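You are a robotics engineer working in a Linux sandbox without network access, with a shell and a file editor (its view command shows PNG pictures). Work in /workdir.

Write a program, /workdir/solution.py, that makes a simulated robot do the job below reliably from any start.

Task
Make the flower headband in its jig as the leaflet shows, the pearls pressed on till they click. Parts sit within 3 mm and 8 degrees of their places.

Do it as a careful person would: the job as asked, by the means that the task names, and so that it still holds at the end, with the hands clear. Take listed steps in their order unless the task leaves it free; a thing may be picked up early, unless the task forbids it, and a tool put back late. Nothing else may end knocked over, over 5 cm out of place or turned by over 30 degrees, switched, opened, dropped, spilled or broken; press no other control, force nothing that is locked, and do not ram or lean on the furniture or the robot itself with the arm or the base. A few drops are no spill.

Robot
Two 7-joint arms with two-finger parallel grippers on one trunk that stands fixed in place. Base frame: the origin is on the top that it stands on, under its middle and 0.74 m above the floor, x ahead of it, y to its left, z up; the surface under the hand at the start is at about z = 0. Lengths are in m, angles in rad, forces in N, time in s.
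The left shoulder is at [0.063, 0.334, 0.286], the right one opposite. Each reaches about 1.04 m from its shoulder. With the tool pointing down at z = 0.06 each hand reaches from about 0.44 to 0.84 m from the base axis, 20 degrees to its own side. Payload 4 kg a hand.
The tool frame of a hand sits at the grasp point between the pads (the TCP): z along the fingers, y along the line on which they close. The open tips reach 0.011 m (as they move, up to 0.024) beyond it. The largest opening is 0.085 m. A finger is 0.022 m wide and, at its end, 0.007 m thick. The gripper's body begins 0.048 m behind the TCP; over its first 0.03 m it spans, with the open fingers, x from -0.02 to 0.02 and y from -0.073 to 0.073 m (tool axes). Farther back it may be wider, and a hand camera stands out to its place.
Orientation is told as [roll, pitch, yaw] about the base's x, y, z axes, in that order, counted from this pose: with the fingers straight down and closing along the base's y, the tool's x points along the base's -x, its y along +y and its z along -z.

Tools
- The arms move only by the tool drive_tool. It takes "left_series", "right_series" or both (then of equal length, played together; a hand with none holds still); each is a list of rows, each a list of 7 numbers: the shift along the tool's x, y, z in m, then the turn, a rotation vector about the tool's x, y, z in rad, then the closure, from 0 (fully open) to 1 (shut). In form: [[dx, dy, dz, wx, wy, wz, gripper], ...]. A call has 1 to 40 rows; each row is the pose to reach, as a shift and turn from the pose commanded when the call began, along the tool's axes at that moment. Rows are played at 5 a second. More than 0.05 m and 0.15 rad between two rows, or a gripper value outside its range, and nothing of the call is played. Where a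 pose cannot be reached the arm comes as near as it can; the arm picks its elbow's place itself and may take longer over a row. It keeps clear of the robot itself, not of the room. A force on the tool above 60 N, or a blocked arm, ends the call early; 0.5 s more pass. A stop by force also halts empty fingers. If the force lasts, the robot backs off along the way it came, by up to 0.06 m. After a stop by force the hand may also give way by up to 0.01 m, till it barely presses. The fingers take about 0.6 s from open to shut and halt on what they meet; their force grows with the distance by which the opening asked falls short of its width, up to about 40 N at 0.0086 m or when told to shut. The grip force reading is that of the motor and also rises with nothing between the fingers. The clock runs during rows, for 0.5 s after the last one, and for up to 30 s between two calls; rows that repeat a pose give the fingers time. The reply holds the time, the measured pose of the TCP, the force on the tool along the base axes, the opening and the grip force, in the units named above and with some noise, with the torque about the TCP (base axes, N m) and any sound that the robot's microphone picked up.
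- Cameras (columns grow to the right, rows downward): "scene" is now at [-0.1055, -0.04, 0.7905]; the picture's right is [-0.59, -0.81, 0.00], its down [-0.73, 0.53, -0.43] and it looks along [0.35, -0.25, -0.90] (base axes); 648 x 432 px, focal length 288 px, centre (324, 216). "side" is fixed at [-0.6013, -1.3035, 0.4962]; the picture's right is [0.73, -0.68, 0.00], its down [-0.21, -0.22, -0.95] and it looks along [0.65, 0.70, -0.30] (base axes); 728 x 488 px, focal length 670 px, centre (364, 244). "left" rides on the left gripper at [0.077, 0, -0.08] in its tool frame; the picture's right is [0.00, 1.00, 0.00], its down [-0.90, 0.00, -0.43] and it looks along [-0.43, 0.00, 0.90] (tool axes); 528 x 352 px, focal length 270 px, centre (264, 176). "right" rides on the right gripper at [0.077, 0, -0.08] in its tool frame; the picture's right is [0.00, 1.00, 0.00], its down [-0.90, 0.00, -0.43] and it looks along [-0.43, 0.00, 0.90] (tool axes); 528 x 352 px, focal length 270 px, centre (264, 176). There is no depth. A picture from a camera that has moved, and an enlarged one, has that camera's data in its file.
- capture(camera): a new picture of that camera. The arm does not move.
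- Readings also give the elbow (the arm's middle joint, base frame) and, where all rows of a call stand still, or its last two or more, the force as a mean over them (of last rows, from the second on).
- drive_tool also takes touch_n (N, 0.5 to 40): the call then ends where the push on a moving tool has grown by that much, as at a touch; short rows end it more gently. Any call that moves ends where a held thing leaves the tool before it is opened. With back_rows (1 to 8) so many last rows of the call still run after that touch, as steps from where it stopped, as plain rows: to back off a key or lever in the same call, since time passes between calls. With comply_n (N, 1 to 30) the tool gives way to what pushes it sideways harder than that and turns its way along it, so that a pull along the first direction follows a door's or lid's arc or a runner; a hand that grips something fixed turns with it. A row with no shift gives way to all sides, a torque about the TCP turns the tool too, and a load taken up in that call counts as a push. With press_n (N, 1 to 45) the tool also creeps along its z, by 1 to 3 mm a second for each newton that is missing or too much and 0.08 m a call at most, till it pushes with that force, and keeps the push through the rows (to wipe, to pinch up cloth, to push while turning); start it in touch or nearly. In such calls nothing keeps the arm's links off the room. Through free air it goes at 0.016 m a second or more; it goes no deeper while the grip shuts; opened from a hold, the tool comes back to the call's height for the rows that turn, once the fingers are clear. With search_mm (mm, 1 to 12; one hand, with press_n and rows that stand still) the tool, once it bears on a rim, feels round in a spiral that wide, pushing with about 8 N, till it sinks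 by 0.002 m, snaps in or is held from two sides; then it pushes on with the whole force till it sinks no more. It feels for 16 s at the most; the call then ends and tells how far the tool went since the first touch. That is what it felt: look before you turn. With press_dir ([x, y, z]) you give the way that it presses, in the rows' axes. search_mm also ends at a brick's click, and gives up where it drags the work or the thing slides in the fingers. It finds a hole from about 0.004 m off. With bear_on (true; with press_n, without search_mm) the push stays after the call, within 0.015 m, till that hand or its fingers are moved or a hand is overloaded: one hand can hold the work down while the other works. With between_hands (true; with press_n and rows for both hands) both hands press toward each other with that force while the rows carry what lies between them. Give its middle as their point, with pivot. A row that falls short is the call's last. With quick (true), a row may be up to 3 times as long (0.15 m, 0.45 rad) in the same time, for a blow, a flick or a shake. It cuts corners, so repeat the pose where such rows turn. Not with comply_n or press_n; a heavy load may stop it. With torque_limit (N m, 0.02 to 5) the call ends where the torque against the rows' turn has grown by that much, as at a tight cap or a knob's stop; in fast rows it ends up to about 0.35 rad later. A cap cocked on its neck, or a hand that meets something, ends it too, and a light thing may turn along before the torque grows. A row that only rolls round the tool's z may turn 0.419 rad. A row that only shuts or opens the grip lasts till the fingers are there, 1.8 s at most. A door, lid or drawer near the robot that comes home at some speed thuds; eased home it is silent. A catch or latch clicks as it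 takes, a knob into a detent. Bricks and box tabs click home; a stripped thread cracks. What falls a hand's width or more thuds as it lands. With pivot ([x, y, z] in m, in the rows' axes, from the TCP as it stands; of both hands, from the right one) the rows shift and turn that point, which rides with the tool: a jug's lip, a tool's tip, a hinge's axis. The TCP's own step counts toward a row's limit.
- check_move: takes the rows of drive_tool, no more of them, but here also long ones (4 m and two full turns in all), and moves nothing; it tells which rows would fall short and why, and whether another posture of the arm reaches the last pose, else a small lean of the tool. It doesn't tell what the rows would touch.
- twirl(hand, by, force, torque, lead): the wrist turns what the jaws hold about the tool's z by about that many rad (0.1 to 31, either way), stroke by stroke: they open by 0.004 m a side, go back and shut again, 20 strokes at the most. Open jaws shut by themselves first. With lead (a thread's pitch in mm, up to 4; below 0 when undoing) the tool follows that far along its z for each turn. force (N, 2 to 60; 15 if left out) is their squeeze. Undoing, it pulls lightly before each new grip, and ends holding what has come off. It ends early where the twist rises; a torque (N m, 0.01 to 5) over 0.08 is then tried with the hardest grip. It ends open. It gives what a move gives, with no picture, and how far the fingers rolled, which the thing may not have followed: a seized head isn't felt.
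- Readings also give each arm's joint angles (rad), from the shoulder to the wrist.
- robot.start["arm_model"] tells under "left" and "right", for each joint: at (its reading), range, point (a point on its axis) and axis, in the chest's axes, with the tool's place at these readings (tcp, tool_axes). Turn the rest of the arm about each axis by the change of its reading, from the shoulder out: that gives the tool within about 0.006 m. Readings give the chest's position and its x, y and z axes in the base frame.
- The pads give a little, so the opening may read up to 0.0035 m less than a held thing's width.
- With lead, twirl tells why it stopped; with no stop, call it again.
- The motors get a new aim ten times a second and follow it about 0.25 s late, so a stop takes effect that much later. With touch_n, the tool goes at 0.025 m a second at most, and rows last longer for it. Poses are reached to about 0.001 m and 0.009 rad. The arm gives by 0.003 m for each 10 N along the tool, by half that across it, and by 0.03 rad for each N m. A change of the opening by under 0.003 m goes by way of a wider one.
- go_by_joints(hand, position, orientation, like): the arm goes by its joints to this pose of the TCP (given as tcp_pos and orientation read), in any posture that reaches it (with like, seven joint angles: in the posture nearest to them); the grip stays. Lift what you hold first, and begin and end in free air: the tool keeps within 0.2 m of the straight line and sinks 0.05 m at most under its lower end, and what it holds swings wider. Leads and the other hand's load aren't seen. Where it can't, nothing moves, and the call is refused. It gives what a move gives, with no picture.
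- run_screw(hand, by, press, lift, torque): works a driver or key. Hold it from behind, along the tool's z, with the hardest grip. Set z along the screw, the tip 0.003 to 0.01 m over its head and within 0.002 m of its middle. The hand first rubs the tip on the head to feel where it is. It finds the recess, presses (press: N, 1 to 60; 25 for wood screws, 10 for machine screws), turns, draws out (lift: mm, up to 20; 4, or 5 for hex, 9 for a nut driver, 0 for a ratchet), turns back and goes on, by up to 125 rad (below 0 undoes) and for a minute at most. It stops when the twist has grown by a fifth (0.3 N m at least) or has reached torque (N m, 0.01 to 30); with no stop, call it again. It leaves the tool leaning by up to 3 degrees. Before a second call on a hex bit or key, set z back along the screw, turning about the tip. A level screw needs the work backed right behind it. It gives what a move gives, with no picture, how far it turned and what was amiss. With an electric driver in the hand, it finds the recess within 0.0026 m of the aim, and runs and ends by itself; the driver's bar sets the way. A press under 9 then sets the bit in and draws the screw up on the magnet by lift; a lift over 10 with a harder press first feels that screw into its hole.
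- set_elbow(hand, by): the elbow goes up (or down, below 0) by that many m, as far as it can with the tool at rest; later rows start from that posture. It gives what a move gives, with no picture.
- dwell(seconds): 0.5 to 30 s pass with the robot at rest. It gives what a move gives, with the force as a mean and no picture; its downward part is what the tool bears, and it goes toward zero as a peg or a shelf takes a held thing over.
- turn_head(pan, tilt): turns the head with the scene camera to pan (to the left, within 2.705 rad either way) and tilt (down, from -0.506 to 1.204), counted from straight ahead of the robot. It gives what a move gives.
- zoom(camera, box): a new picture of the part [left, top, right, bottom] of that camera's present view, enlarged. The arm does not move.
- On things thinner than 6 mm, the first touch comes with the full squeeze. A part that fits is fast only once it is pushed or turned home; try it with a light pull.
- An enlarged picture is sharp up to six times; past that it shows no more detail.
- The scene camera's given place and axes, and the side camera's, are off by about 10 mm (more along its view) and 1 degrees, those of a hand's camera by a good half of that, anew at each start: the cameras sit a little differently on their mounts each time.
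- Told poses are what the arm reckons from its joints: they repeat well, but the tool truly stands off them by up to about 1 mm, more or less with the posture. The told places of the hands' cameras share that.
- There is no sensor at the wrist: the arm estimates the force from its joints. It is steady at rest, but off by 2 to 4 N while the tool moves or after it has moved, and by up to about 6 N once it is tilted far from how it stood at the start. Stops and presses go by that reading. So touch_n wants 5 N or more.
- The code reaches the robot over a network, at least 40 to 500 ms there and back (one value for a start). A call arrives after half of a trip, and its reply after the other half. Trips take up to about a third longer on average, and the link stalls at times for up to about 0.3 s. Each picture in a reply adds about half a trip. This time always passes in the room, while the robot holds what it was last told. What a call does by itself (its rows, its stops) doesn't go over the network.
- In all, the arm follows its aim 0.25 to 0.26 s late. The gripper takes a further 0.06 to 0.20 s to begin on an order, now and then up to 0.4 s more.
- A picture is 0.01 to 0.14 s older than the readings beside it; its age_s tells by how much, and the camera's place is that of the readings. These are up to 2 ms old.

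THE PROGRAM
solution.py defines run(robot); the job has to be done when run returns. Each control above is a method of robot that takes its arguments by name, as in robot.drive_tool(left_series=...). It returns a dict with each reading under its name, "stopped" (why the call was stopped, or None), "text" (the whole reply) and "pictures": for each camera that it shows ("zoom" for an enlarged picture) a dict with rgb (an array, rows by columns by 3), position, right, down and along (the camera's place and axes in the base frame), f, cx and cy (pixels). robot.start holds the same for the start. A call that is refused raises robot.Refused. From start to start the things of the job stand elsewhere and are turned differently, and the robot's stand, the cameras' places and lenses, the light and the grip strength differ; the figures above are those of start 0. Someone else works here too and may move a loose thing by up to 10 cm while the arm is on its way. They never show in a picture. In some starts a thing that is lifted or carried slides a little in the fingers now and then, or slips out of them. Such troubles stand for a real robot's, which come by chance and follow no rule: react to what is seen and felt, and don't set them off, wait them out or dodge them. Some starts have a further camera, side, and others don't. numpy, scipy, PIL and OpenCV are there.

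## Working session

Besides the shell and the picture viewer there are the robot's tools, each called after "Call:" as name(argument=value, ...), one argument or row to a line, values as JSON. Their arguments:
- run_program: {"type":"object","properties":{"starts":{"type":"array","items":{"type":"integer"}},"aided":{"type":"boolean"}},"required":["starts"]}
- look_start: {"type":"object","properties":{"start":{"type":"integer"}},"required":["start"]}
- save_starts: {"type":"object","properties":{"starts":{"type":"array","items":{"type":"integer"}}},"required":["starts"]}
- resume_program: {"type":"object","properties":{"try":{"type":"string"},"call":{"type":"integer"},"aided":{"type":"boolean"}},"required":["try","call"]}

Start 0 reads:
time_s: 0.0
left_tcp_pos: [0.3725, -0.054, 0.2621]
left_orientation: [0.0, 0.0, 0.002]
left_ft_force: [0.0, 0.0, 0.0]
left_moment: [0.0, 0.0, 0.0]
left_width: 0.0853
left_finger_force: 0.0
left_joint angles: [0.686, 0.503, -0.328, 1.367, 0.161, 1.297, 2.122]
left_elbow: [0.2192, 0.207, 0.6548]
right_tcp_pos: [0.0615, -0.6768, 0.3383]
right_orientation: [0.0, 0.0, -0.001]
right_ft_force: [0.0, 0.0, 0.0]
right_moment: [0.0, 0.0, 0.0]
right_width: 0.0853
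right_finger_force: 0.0
right_joint angles: [-1.431, 0.086, 0.154, 1.669, -0.014, 1.388, -1.557]
right_elbow: [0.0601, -0.3669, 0.7051]
chest position: [0.0, 0.0, 0.2858]
chest axes: [[1.0, 0.0, 0.0], [0.0, 1.0, 0.0], [0.0, 0.0, 1.0]]
head pan, tilt: [-0.634, 1.127]
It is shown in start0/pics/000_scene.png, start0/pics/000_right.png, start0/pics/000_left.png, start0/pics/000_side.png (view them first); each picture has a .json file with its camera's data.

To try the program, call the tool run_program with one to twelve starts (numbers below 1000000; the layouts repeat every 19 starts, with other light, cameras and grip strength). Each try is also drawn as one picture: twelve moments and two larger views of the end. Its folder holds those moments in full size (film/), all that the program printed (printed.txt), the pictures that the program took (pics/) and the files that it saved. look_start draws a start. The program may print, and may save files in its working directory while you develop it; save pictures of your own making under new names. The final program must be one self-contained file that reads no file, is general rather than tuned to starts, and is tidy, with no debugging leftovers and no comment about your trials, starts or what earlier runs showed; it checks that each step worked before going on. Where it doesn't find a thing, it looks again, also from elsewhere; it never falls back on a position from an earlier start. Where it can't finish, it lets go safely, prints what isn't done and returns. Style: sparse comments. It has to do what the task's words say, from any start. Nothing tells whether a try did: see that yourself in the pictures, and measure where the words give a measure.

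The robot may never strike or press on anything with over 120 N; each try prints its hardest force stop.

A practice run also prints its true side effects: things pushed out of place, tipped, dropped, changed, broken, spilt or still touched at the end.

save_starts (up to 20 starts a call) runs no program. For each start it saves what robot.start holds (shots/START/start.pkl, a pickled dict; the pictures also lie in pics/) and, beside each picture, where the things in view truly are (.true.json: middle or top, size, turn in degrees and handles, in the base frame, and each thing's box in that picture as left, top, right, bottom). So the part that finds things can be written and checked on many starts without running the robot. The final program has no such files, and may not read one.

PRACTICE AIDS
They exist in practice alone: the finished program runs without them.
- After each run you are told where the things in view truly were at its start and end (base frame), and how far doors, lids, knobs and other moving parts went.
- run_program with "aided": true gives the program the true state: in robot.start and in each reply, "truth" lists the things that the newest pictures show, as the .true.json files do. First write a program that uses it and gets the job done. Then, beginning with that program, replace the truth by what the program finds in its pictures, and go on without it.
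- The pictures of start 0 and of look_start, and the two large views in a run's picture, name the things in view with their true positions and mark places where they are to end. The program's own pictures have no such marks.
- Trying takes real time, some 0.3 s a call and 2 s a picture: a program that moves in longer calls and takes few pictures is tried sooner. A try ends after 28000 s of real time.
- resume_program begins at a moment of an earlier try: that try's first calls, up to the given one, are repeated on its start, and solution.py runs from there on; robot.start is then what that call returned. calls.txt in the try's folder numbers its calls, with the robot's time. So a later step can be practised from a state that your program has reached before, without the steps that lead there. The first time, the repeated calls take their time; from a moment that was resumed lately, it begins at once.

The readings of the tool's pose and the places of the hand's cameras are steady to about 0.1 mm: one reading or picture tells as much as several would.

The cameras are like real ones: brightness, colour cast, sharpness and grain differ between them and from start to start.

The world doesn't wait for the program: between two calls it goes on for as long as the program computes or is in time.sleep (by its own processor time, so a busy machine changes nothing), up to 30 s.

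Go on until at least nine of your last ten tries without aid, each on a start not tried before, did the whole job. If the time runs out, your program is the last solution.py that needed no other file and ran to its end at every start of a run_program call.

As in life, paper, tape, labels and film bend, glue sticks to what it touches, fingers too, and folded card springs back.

```bash
cd /workdir; ls -laR . | head -50; cat start0/pics/*.json; nproc; free -g; python3 -V
```

```text
.:
total 16
drwxr-xr-x  4 agent agent 4096 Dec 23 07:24 .
drwxr-xr-x 22 root  root  4096 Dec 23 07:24 ..
drwxr-xr-x  2 agent agent 4096 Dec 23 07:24 pics
drwxr-xr-x  3 agent agent 4096 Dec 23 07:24 start0

./pics:
total 8
drwxr-xr-x 2 agent agent 4096 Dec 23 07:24 .
drwxr-xr-x 4 agent agent 4096 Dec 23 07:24 ..

./start0:
total 12
drwxr-xr-x 3 agent agent 4096 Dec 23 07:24 .
drwxr-xr-x 4 agent agent 4096 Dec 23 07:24 ..
drwxr-xr-x 2 agent agent 4096 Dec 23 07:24 pics

./start0/pics:
total 1464
drwxr-xr-x 2 agent agent   4096 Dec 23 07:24 .
drwxr-xr-x 3 agent agent   4096 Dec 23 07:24 ..
-rw-r--r-- 1 agent agent    194 Jan  1  1970 000_left.json
-rw-r--r-- 1 agent agent 264185 Jan  1  1970 000_left.png
-rw-r--r-- 1 agent agent    197 Jan  1  1970 000_right.json
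-rw-r--r-- 1 agent agent 289087 Jan  1  1970 000_right.png
-rw-r--r-- 1 agent agent    197 Jan  1  1970 000_scene.json
-rw-r--r-- 1 agent agent 461537 Jan  1  1970 000_scene.png
-rw-r--r-- 1 agent agent    198 Jan  1  1970 000_side.json
-rw-r--r-- 1 agent agent 452206 Jan  1  1970 000_side.png
{"position": [0.2956, -0.0532, 0.3428], "right": [-0.0, 1.0, 0.0012], "down": [0.9027, -0.0004, 0.4301], "along": [0.4301, 0.0011, -0.9027], "f": 269.8, "cx": 264.0, "cy": 176.0, "age_s": 0.037}{"position": [-0.0154, -0.6762, 0.4186], "right": [0.003, 1.0, 0.0004], "down": [0.9025, -0.0028, 0.4308], "along": [0.4308, -0.0009, -0.9025], "f": 269.8, "cx": 264.0, "cy": 176.0, "age_s": 0.025}{"position": [-0.1055, -0.04, 0.7905], "right": [-0.592, -0.806, 0.0], "down": [-0.7283, 0.5349, -0.4282], "along": [0.3452, -0.2535, -0.9037], "f": 288.4, "cx": 324.0, "cy": 216.0, "age_s": 0.045}{"position": [-0.6013, -1.3035, 0.4962], "right": [0.7332, -0.68, 0.0], "down": [-0.2058, -0.2219, -0.9531], "along": [0.6481, 0.6988, -0.3027], "f": 670.4, "cx": 364.0, "cy": 244.0, "age_s": 0.093}2
               total        used        free      shared  buff/cache   available
Mem:               3           0           3           0           0           3
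Swap:              0           0           0
Python 3.13.15
```

View /workdir/start0/pics/000_scene.png

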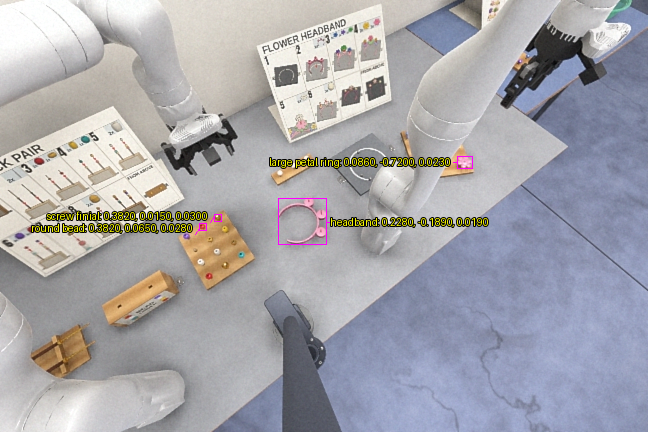

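View /workdir/start0/pics/000_right.png

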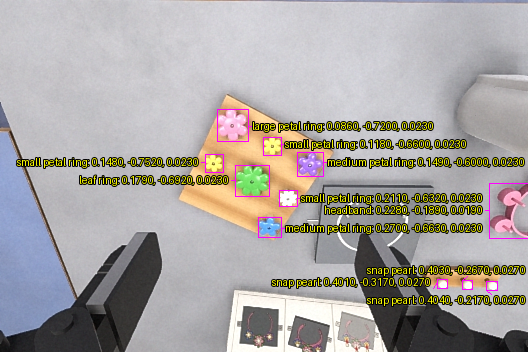

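View /workdir/start0/pics/000_left.png

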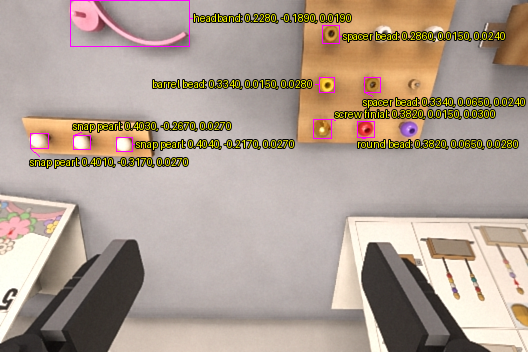

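View /workdir/start0/pics/000_side.png

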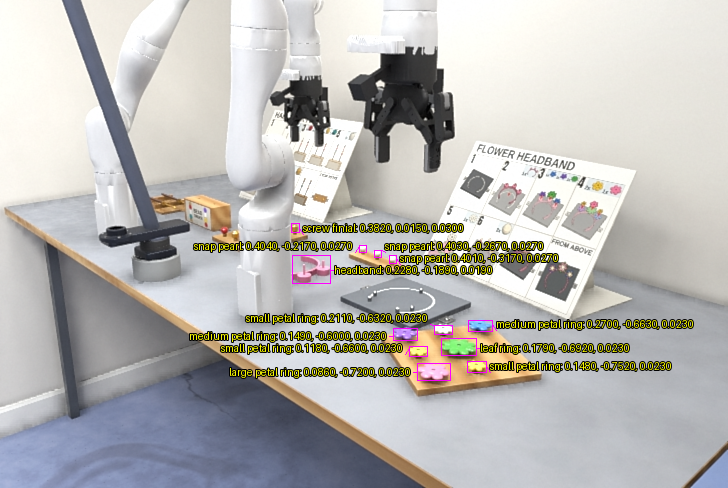

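Call:
save_starts(
  starts=[0,1,2,3,4,5,6,7,8,9,10,11,12,13,14,15,16,17,18],
)

```text
shots/0: start.pkl, pics/000_scene.true.json, pics/000_right.true.json, pics/000_left.true.json, pics/000_side.true.json
shots/1: start.pkl, pics/000_scene.true.json, pics/000_right.true.json, pics/000_left.true.json, pics/000_side.true.json
shots/2: start.pkl, pics/000_scene.true.json, pics/000_right.true.json, pics/000_left.true.json, pics/000_side.true.json
shots/3: start.pkl, pics/000_scene.true.json, pics/000_right.true.json, pics/000_left.true.json, pics/000_side.true.json
shots/4: start.pkl, pics/000_scene.true.json, pics/000_right.true.json, pics/000_left.true.json, pics/000_side.true.json
shots/5: start.pkl, pics/000_scene.true.json, pics/000_right.true.json, pics/000_left.true.json, pics/000_side.true.json
shots/6: start.pkl, pics/000_scene.true.json, pics/000_right.true.json, pics/000_left.true.json, pics/000_side.true.json
shots/7: start.pkl, pics/000_scene.true.json, pics/000_right.true.json, pics/000_left.true.json, pics/000_side.true.json
shots/8: start.pkl, pics/000_scene.true.json, pics/000_right.true.json, pics/000_left.true.json, pics/000_side.true.json
shots/9: start.pkl, pics/000_scene.true.json, pics/000_right.true.json, pics/000_left.true.json, pics/000_side.true.json
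shots/10: start.pkl, pics/000_scene.true.json, pics/000_right.true.json, pics/000_left.true.json, pics/000_side.true.json
shots/11: start.pkl, pics/000_scene.true.json, pics/000_right.true.json, pics/000_left.true.json, pics/000_side.true.json
shots/12: start.pkl, pics/000_scene.true.json, pics/000_right.true.json, pics/000_left.true.json, pics/000_side.true.json
shots/13: start.pkl, pics/000_scene.true.json, pics/000_right.true.json, pics/000_left.true.json, pics/000_side.true.json
shots/14: start.pkl, pics/000_scene.true.json, pics/000_right.true.json, pics/000_left.true.json, pics/000_side.true.json
shots/15: start.pkl, pics/000_scene.true.json, pics/000_right.true.json, pics/000_left.true.json, pics/000_side.true.json
shots/16: start.pkl, pics/000_scene.true.json, pics/000_right.true.json, pics/000_left.true.json, pics/000_side.true.json
shots/17: start.pkl, pics/000_scene.true.json, pics/000_right.true.json, pics/000_left.true.json, pics/000_side.true.json
shots/18: start.pkl, pics/000_scene.true.json, pics/000_right.true.json, pics/000_left.true.json, pics/000_side.true.json
```

```bash
cd /workdir; ls -R shots/0; for f in shots/0/pics/*.true.json; do echo $f; cat $f; echo; done; python3 -c "
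import pickle
s=pickle.load(open('shots/0/start.pkl','rb'))
for k,v in s.items():
    if k=='pictures':
        for c,p in v.items(): print(c,{a:(b if a!='rgb' else b.shape) for a,b in p.items()})
    else: print(k,v)
"
```

```text
shots/0:
pics
start.pkl

shots/0/pics:
000_left.json
000_left.png
000_left.true.json
000_right.json
000_right.png
000_right.true.json
000_scene.json
000_scene.png
000_scene.true.json
000_side.json
000_side.png
000_side.true.json
shots/0/pics/000_left.true.json
{"time_s": 0.0, "things": [{"name": "headband", "centre": [0.228, -0.189, 0.019], "size": [0.136, 0.139, 0.038], "yaw": 165.0, "tilt": 0, "foot_top_z": [0.0, 0.038], "box": [70, 0, 189, 46]}, {"name": "leaf ring", "centre": [0.179, -0.692, 0.023], "size": [0.056, 0.053, 0.006], "yaw": -118.0, "tilt": 0, "foot_top_z": [0.02, 0.026]}, {"name": "large petal ring", "centre": [0.086, -0.72, 0.023], "size": [0.046, 0.044, 0.006], "yaw": -118.0, "tilt": 0, "foot_top_z": [0.02, 0.026]}, {"name": "small petal ring", "centre": [0.211, -0.632, 0.023], "size": [0.031, 0.029, 0.006], "yaw": -118.0, "tilt": 0, "foot_top_z": [0.02, 0.026]}, {"name": "medium petal ring", "centre": [0.149, -0.6, 0.023], "size": [0.04, 0.038, 0.006], "yaw": -118.0, "tilt": 0, "foot_top_z": [0.02, 0.026]}, {"name": "small petal ring", "centre": [0.148, -0.752, 0.023], "size": [0.028, 0.026, 0.006], "yaw": -118.0, "tilt": 0, "foot_top_z": [0.02, 0.026]}, {"name": "medium petal ring", "centre": [0.27, -0.663, 0.023], "size": [0.04, 0.038, 0.006], "yaw": -118.0, "tilt": 0, "foot_top_z": [0.02, 0.026]}, {"name": "small petal ring", "centre": [0.118, -0.66, 0.023], "size": [0.028, 0.026, 0.006], "yaw": -118.0, "tilt": 0, "foot_top_z": [0.02, 0.026]}, {"name": "snap pearl", "centre": [0.404, -0.217, 0.027], "size": [0.016, 0.016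, 0.014], "yaw": 88.0, "tilt": 0, "foot_top_z": [0.02, 0.034], "box": [116, 137, 132, 151]}, {"name": "snap pearl", "centre": [0.403, -0.267, 0.027], "size": [0.016, 0.016, 0.014], "yaw": 88.0, "tilt": 0, "foot_top_z": [0.02, 0.034], "box": [73, 135, 90, 149]}, {"name": "snap pearl", "centre": [0.401, -0.317, 0.027], "size": [0.016, 0.016, 0.014], "yaw": 88.0, "tilt": 0, "foot_top_z": [0.02, 0.034], "box": [30, 133, 48, 148]}, {"name": "screw finial", "centre": [0.382, 0.015, 0.03], "size": [0.019, 0.019, 0.02], "yaw": 90.0, "tilt": 0, "foot_top_z": [0.02, 0.04], "box": [313, 119, 331, 138]}, {"name": "barrel bead", "centre": [0.334, 0.015, 0.028], "size": [0.015, 0.015, 0.016], "yaw": -90.0, "tilt": 0, "foot_top_z": [0.02, 0.036], "box": [319, 77, 334, 92]}, {"name": "spacer bead", "centre": [0.286, 0.015, 0.024], "size": [0.016, 0.016, 0.008], "yaw": -90.0, "tilt": 0, "foot_top_z": [0.02, 0.028], "box": [322, 25, 339, 43]}, {"name": "round bead", "centre": [0.382, 0.065, 0.028], "size": [0.018, 0.018, 0.015], "yaw": -90.0, "tilt": 0, "foot_top_z": [0.02, 0.035], "box": [357, 121, 374, 137]}, {"name": "spacer bead", "centre": [0.334, 0.065, 0.024], "size": [0.016, 0.016, 0.008], "yaw": -90.0, "tilt": 0, "foot_top_z": [0.02, 0.028], "box": [364, 77, 380, 92]}]}
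shots/0/pics/000_right.true.json
{"time_s": 0.0, "things": [{"name": "headband", "centre": [0.228, -0.189, 0.019], "size": [0.136, 0.139, 0.038], "yaw": 165.0, "tilt": 0, "foot_top_z": [0.0, 0.038], "box": [489, 183, 528, 238]}, {"name": "leaf ring", "centre": [0.179, -0.692, 0.023], "size": [0.056, 0.053, 0.006], "yaw": -118.0, "tilt": 0, "foot_top_z": [0.02, 0.026], "box": [235, 165, 269, 196]}, {"name": "large petal ring", "centre": [0.086, -0.72, 0.023], "size": [0.046, 0.044, 0.006], "yaw": -118.0, "tilt": 0, "foot_top_z": [0.02, 0.026], "box": [217, 109, 248, 141]}, {"name": "small petal ring", "centre": [0.211, -0.632, 0.023], "size": [0.031, 0.029, 0.006], "yaw": -118.0, "tilt": 0, "foot_top_z": [0.02, 0.026], "box": [279, 190, 297, 206]}, {"name": "medium petal ring", "centre": [0.149, -0.6, 0.023], "size": [0.04, 0.038, 0.006], "yaw": -118.0, "tilt": 0, "foot_top_z": [0.02, 0.026], "box": [297, 152, 323, 176]}, {"name": "small petal ring", "centre": [0.148, -0.752, 0.023], "size": [0.028, 0.026, 0.006], "yaw": -118.0, "tilt": 0, "foot_top_z": [0.02, 0.026], "box": [205, 154, 223, 172]}, {"name": "medium petal ring", "centre": [0.27, -0.663, 0.023], "size": [0.04, 0.038, 0.006], "yaw": -118.0, "tilt": 0, "foot_top_z": [0.02, 0.026], "box": [258, 217, 281, 237]}, {"name": "small petal ring", "centre": [0.118, -0.66, 0.023], "size": [0.028, 0.026, 0.006], "yaw": -118.0, "tilt": 0, "foot_top_z": [0.02, 0.026], "box": [263, 137, 281, 155]}, {"name": "snap pearl", "centre": [0.404, -0.217, 0.027], "size": [0.016, 0.016, 0.014], "yaw": 88.0, "tilt": 0, "foot_top_z": [0.02, 0.034], "box": [486, 281, 497, 290]}, {"name": "snap pearl", "centre": [0.403, -0.267, 0.027], "size": [0.016, 0.016, 0.014], "yaw": 88.0, "tilt": 0, "foot_top_z": [0.02, 0.034], "box": [462, 280, 472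, 289]}, {"name": "snap pearl", "centre": [0.401, -0.317, 0.027], "size": [0.016, 0.016, 0.014], "yaw": 88.0, "tilt": 0, "foot_top_z": [0.02, 0.034], "box": [437, 279, 447, 288]}, {"name": "screw finial", "centre": [0.382, 0.015, 0.03], "size": [0.019, 0.019, 0.02], "yaw": 90.0, "tilt": 0, "foot_top_z": [0.02, 0.04]}, {"name": "barrel bead", "centre": [0.334, 0.015, 0.028], "size": [0.015, 0.015, 0.016], "yaw": -90.0, "tilt": 0, "foot_top_z": [0.02, 0.036]}, {"name": "spacer bead", "centre": [0.286, 0.015, 0.024], "size": [0.016, 0.016, 0.008], "yaw": -90.0, "tilt": 0, "foot_top_z": [0.02, 0.028]}, {"name": "round bead", "centre": [0.382, 0.065, 0.028], "size": [0.018, 0.018, 0.015], "yaw": -90.0, "tilt": 0, "foot_top_z": [0.02, 0.035]}, {"name": "spacer bead", "centre": [0.334, 0.065, 0.024], "size": [0.016, 0.016, 0.008], "yaw": -90.0, "tilt": 0, "foot_top_z": [0.02, 0.028]}]}
shots/0/pics/000_scene.true.json
{"time_s": 0.0, "things": [{"name": "headband", "centre": [0.228, -0.189, 0.019], "size": [0.136, 0.139, 0.038], "yaw": 165.0, "tilt": 0, "foot_top_z": [0.0, 0.038], "box": [278, 198, 326, 244]}, {"name": "leaf ring", "centre": [0.179, -0.692, 0.023], "size": [0.056, 0.053, 0.006], "yaw": -118.0, "tilt": 0, "foot_top_z": [0.02, 0.026]}, {"name": "large petal ring", "centre": [0.086, -0.72, 0.023], "size": [0.046, 0.044, 0.006], "yaw": -118.0, "tilt": 0, "foot_top_z": [0.02, 0.026], "box": [457, 156, 472, 168]}, {"name": "small petal ring", "centre": [0.211, -0.632, 0.023], "size": [0.031, 0.029, 0.006], "yaw": -118.0, "tilt": 0, "foot_top_z": [0.02, 0.026]}, {"name": "medium petal ring", "centre": [0.149, -0.6, 0.023], "size": [0.04, 0.038, 0.006], "yaw": -118.0, "tilt": 0, "foot_top_z": [0.02, 0.026]}, {"name": "small petal ring", "centre": [0.148, -0.752, 0.023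], "size": [0.028, 0.026, 0.006], "yaw": -118.0, "tilt": 0, "foot_top_z": [0.02, 0.026]}, {"name": "medium petal ring", "centre": [0.27, -0.663, 0.023], "size": [0.04, 0.038, 0.006], "yaw": -118.0, "tilt": 0, "foot_top_z": [0.02, 0.026]}, {"name": "small petal ring", "centre": [0.118, -0.66, 0.023], "size": [0.028, 0.026, 0.006], "yaw": -118.0, "tilt": 0, "foot_top_z": [0.02, 0.026]}, {"name": "snap pearl", "centre": [0.404, -0.217, 0.027], "size": [0.016, 0.016, 0.014], "yaw": 88.0, "tilt": 0, "foot_top_z": [0.02, 0.034]}, {"name": "snap pearl", "centre": [0.403, -0.267, 0.027], "size": [0.016, 0.016, 0.014], "yaw": 88.0, "tilt": 0, "foot_top_z": [0.02, 0.034]}, {"name": "snap pearl", "centre": [0.401, -0.317, 0.027], "size": [0.016, 0.016, 0.014], "yaw": 88.0, "tilt": 0, "foot_top_z": [0.02, 0.034]}, {"name": "screw finial", "centre": [0.382, 0.015, 0.03], "size": [0.019, 0.019, 0.02], "yaw": 90.0, "tilt": 0, "foot_top_z": [0.02, 0.04], "box": [214, 214, 221, 221]}, {"name": "barrel bead", "centre": [0.334, 0.015, 0.028], "size": [0.015, 0.015, 0.016], "yaw": -90.0, "tilt": 0, "foot_top_z": [0.02, 0.036]}, {"name": "spacer bead", "centre": [0.286, 0.015, 0.024], "size": [0.016, 0.016, 0.008], "yaw": -90.0, "tilt": 0, "foot_top_z": [0.02, 0.028]}, {"name": "round bead", "centre": [0.382, 0.065, 0.028], "size": [0.018, 0.018, 0.015], "yaw": -90.0, "tilt": 0, "foot_top_z": [0.02, 0.035], "box": [199, 223, 206, 230]}, {"name": "spacer bead", "centre": [0.334, 0.065, 0.024], "size": [0.016, 0.016, 0.008], "yaw": -90.0, "tilt": 0, "foot_top_z": [0.02, 0.028]}]}
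shots/0/pics/000_side.true.json
{"time_s": 0.0, "things": [{"name": "headband", "centre": [0.228, -0.189, 0.019], "size": [0.136, 0.139, 0.038], "yaw": 165.0, "tilt": 0, "foot_top_z": [0.0, 0.038], "box": [292, 255, 330, 283]}, {"name": "leaf ring", "centre": [0.179, -0.692, 0.023], "size": [0.056, 0.053, 0.006], "yaw": -118.0, "tilt": 0, "foot_top_z": [0.02, 0.026], "box": [441, 338, 476, 355]}, {"name": "large petal ring", "centre": [0.086, -0.72, 0.023], "size": [0.046, 0.044, 0.006], "yaw": -118.0, "tilt": 0, "foot_top_z": [0.02, 0.026], "box": [417, 363, 450, 380]}, {"name": "small petal ring", "centre": [0.211, -0.632, 0.023], "size": [0.031, 0.029, 0.006], "yaw": -118.0, "tilt": 0, "foot_top_z": [0.02, 0.026], "box": [434, 325, 452, 334]}, {"name": "medium petal ring", "centre": [0.149, -0.6, 0.023], "size": [0.04, 0.038, 0.006], "yaw": -118.0, "tilt": 0, "foot_top_z": [0.02, 0.026], "box": [393, 328, 417, 340]}, {"name": "small petal ring", "centre": [0.148, -0.752, 0.023], "size": [0.028, 0.026, 0.006], "yaw": -118.0, "tilt": 0, "foot_top_z": [0.02, 0.026], "box": [467, 361, 486, 372]}, {"name": "medium petal ring", "centre": [0.27, -0.663, 0.023], "size": [0.04, 0.038, 0.006], "yaw": -118.0, "tilt": 0, "foot_top_z": [0.02, 0.026], "box": [468, 320, 492, 331]}, {"name": "small petal ring", "centre": [0.118, -0.66, 0.023], "size": [0.028, 0.026, 0.006], "yaw": -118.0, "tilt": 0, "foot_top_z": [0.02, 0.026], "box": [409, 346, 427, 356]}, {"name": "snap pearl", "centre": [0.404, -0.217, 0.027], "size": [0.016, 0.016, 0.014], "yaw": 88.0, "tilt": 0, "foot_top_z": [0.02, 0.034], "box": [359, 245, 366, 252]}, {"name": "snap pearl", "centre": [0.403, -0.267, 0.027], "size": [0.016, 0.016, 0.014], "yaw": 88.0, "tilt": 0, "foot_top_z": [0.02, 0.034], "box": [374, 250, 381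, 257]}, {"name": "snap pearl", "centre": [0.401, -0.317, 0.027], "size": [0.016, 0.016, 0.014], "yaw": 88.0, "tilt": 0, "foot_top_z": [0.02, 0.034], "box": [389, 255, 396, 263]}, {"name": "screw finial", "centre": [0.382, 0.015, 0.03], "size": [0.019, 0.019, 0.02], "yaw": 90.0, "tilt": 0, "foot_top_z": [0.02, 0.04], "box": [291, 223, 299, 232]}, {"name": "barrel bead", "centre": [0.334, 0.015, 0.028], "size": [0.015, 0.015, 0.016], "yaw": -90.0, "tilt": 0, "foot_top_z": [0.02, 0.036]}, {"name": "spacer bead", "centre": [0.286, 0.015, 0.024], "size": [0.016, 0.016, 0.008], "yaw": -90.0, "tilt": 0, "foot_top_z": [0.02, 0.028]}, {"name": "round bead", "centre": [0.382, 0.065, 0.028], "size": [0.018, 0.018, 0.015], "yaw": -90.0, "tilt": 0, "foot_top_z": [0.02, 0.035]}, {"name": "spacer bead", "centre": [0.334, 0.065, 0.024], "size": [0.016, 0.016, 0.008], "yaw": -90.0, "tilt": 0, "foot_top_z": [0.02, 0.028]}]}
stopped None
text time_s: 0.0
left_tcp_pos: [0.3725, -0.054, 0.2621]
left_orientation: [0.0, 0.0, 0.002]
left_ft_force: [0.0, 0.0, 0.0]
left_moment: [0.0, 0.0, 0.0]
left_width: 0.0853
left_finger_force: 0.0
left_joint angles: [0.686, 0.503, -0.328, 1.367, 0.161, 1.297, 2.122]
left_elbow: [0.2192, 0.207, 0.6548]
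right_tcp_pos: [0.0615, -0.6768, 0.3383]
right_orientation: [0.0, 0.0, -0.001]
right_ft_force: [0.0, 0.0, 0.0]
right_moment: [0.0, 0.0, 0.0]
right_width: 0.0853
right_finger_force: 0.0
right_joint angles: [-1.431, 0.086, 0.154, 1.669, -0.014, 1.388, -1.557]
right_elbow: [0.0601, -0.3669, 0.7051]
chest position: [0.0, 0.0, 0.2858]
chest axes: [[1.0, 0.0, 0.0], [0.0, 1.0, 0.0], [0.0, 0.0, 1.0]]
head pan, tilt: [-0.634, 1.127]
time_s 0.0
left_tcp_pos [0.3725, -0.054, 0.2621]
left_orientation [0.0, 0.0, 0.002]
left_ft_force [0.0, 0.0, 0.0]
left_moment [0.0, 0.0, 0.0]
left_width 0.0853
left_finger_force 0.0
left_joint angles [0.686, 0.503, -0.328, 1.367, 0.161, 1.297, 2.122]
left_elbow [0.2192, 0.207, 0.6548]
right_tcp_pos [0.0615, -0.6768, 0.3383]
right_orientation [0.0, 0.0, -0.001]
right_ft_force [0.0, 0.0, 0.0]
right_moment [0.0, 0.0, 0.0]
right_width 0.0853
right_finger_force 0.0
right_joint angles [-1.431, 0.086, 0.154, 1.669, -0.014, 1.388, -1.557]
right_elbow [0.0601, -0.3669, 0.7051]
chest position [0.0, 0.0, 0.2858]
chest axes [[1.0, 0.0, 0.0], [0.0, 1.0, 0.0], [0.0, 0.0, 1.0]]
head pan, tilt [-0.634, 1.127]
scene {'position': array([-0.1055, -0.04  ,  0.7905]), 'right': array([-0.592, -0.806,  0.   ]), 'down': array([-0.7283,  0.5349, -0.4282]), 'along': array([ 0.3452, -0.2535, -0.9037]), 'f': 288.4, 'cx': 324.0, 'cy': 216.0, 'age_s': 0.045, 'rgb': (432, 648, 3)}
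right {'position': array([-0.0154, -0.6762,  0.4186]), 'right': array([3.e-03, 1.e+00, 4.e-04]), 'down': array([ 0.9025, -0.0028,  0.4308]), 'along': array([ 4.308e-01, -9.000e-04, -9.025e-01]), 'f': 269.8, 'cx': 264.0, 'cy': 176.0, 'age_s': 0.025, 'rgb': (352, 528, 3)}
left {'position': array([ 0.2956, -0.0532,  0.3428]), 'right': array([-0.    ,  1.    ,  0.0012]), 'down': array([ 9.027e-01, -4.000e-04,  4.301e-01]), 'along': array([ 0.4301,  0.0011, -0.9027]), 'f': 269.8, 'cx': 264.0, 'cy': 176.0, 'age_s': 0.037, 'rgb': (352, 528, 3)}
side {'position': array([-0.6013, -1.3035,  0.4962]), 'right': array([ 0.7332, -0.68  ,  0.    ]), 'down': array([-0.2058, -0.2219, -0.9531]), 'along': array([ 0.6481,  0.6988, -0.3027]), 'f': 670.4, 'cx': 364.0, 'cy': 244.0, 'age_s': 0.093, 'rgb': (488, 728, 3)}
arm_model {'left': {'at': [0.68522, 0.503, -0.32725, 1.36729, 0.16127, 1.29765, 2.12215], 'range': [[-3.05433, 3.05433], [-2.19911, 2.19911], [-3.05433, 3.05433], [0.03491, 2.53073], [-3.05433, 3.05433], [-2.04204, 2.04204], [-3.05433, 3.05433]], 'point': [[0.06, 0.33, -0.1283], [0.0634, 0.3342, 0.0], [0.1459, 0.2749, 0.1844], [0.2193, 0.2072, 0.3697], [0.3194, 0.0328, 0.3144], [0.3727, -0.0541, 0.2858], [0.3725, -0.0542, 0.1184]], 'axis': [[0.0, 0.0, -1.0], [0.6328, 0.7743, 0.0], [0.3732, -0.305, 0.8762], [0.8173, 0.5549, -0.155], [0.5053, -0.8196, -0.2699], [0.8512, 0.5249, -0.0003], [-0.0003, 0.0, -1.0]], 'slides': [False, False, False, False, False, False, False], 'tcp': [0.3725, -0.0542, -0.0237], 'tool_axes': [[-1.0, -0.0011, 0.0003], [-0.0011, 1.0, 0.0], [-0.0003, 0.0, -1.0]]}, 'right': {'at': [-1.43204, 0.08587, 0.15359, 1.66836, -0.01326, 1.38771, -1.55596], 'range': [[-3.05433, 3.05433], [-2.19911, 2.19911], [-3.05433, 3.05433], [0.03491, 2.53073], [-3.05433, 3.05433],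 [-2.04204, 2.04204], [-3.05433, 3.05433]], 'point': [[0.06, -0.33, -0.1283], [0.0547, -0.3307, 0.0], [0.0509, -0.3495, 0.2096], [0.0597, -0.3674, 0.4192], [0.0627, -0.5725, 0.3813], [0.0611, -0.6766, 0.362], [0.0613, -0.6767, 0.1946]], 'axis': [[0.0, 0.0, 1.0], [0.9904, 0.1383, 0.0], [-0.0119, 0.0849, -0.9963], [0.9998, -0.0143, -0.0131], [0.0164, 0.9833, 0.1814], [0.9999, -0.0167, 0.0], [0.0, 0.0006, 1.0]], 'slides': [False, False, False, False, False, False, False], 'tcp': [0.0613, -0.6768, 0.0525], 'tool_axes': [[-1.0, 0.0019, 0.0], [0.0019, 1.0, -0.0006], [0.0, -0.0006, -1.0]]}}
```

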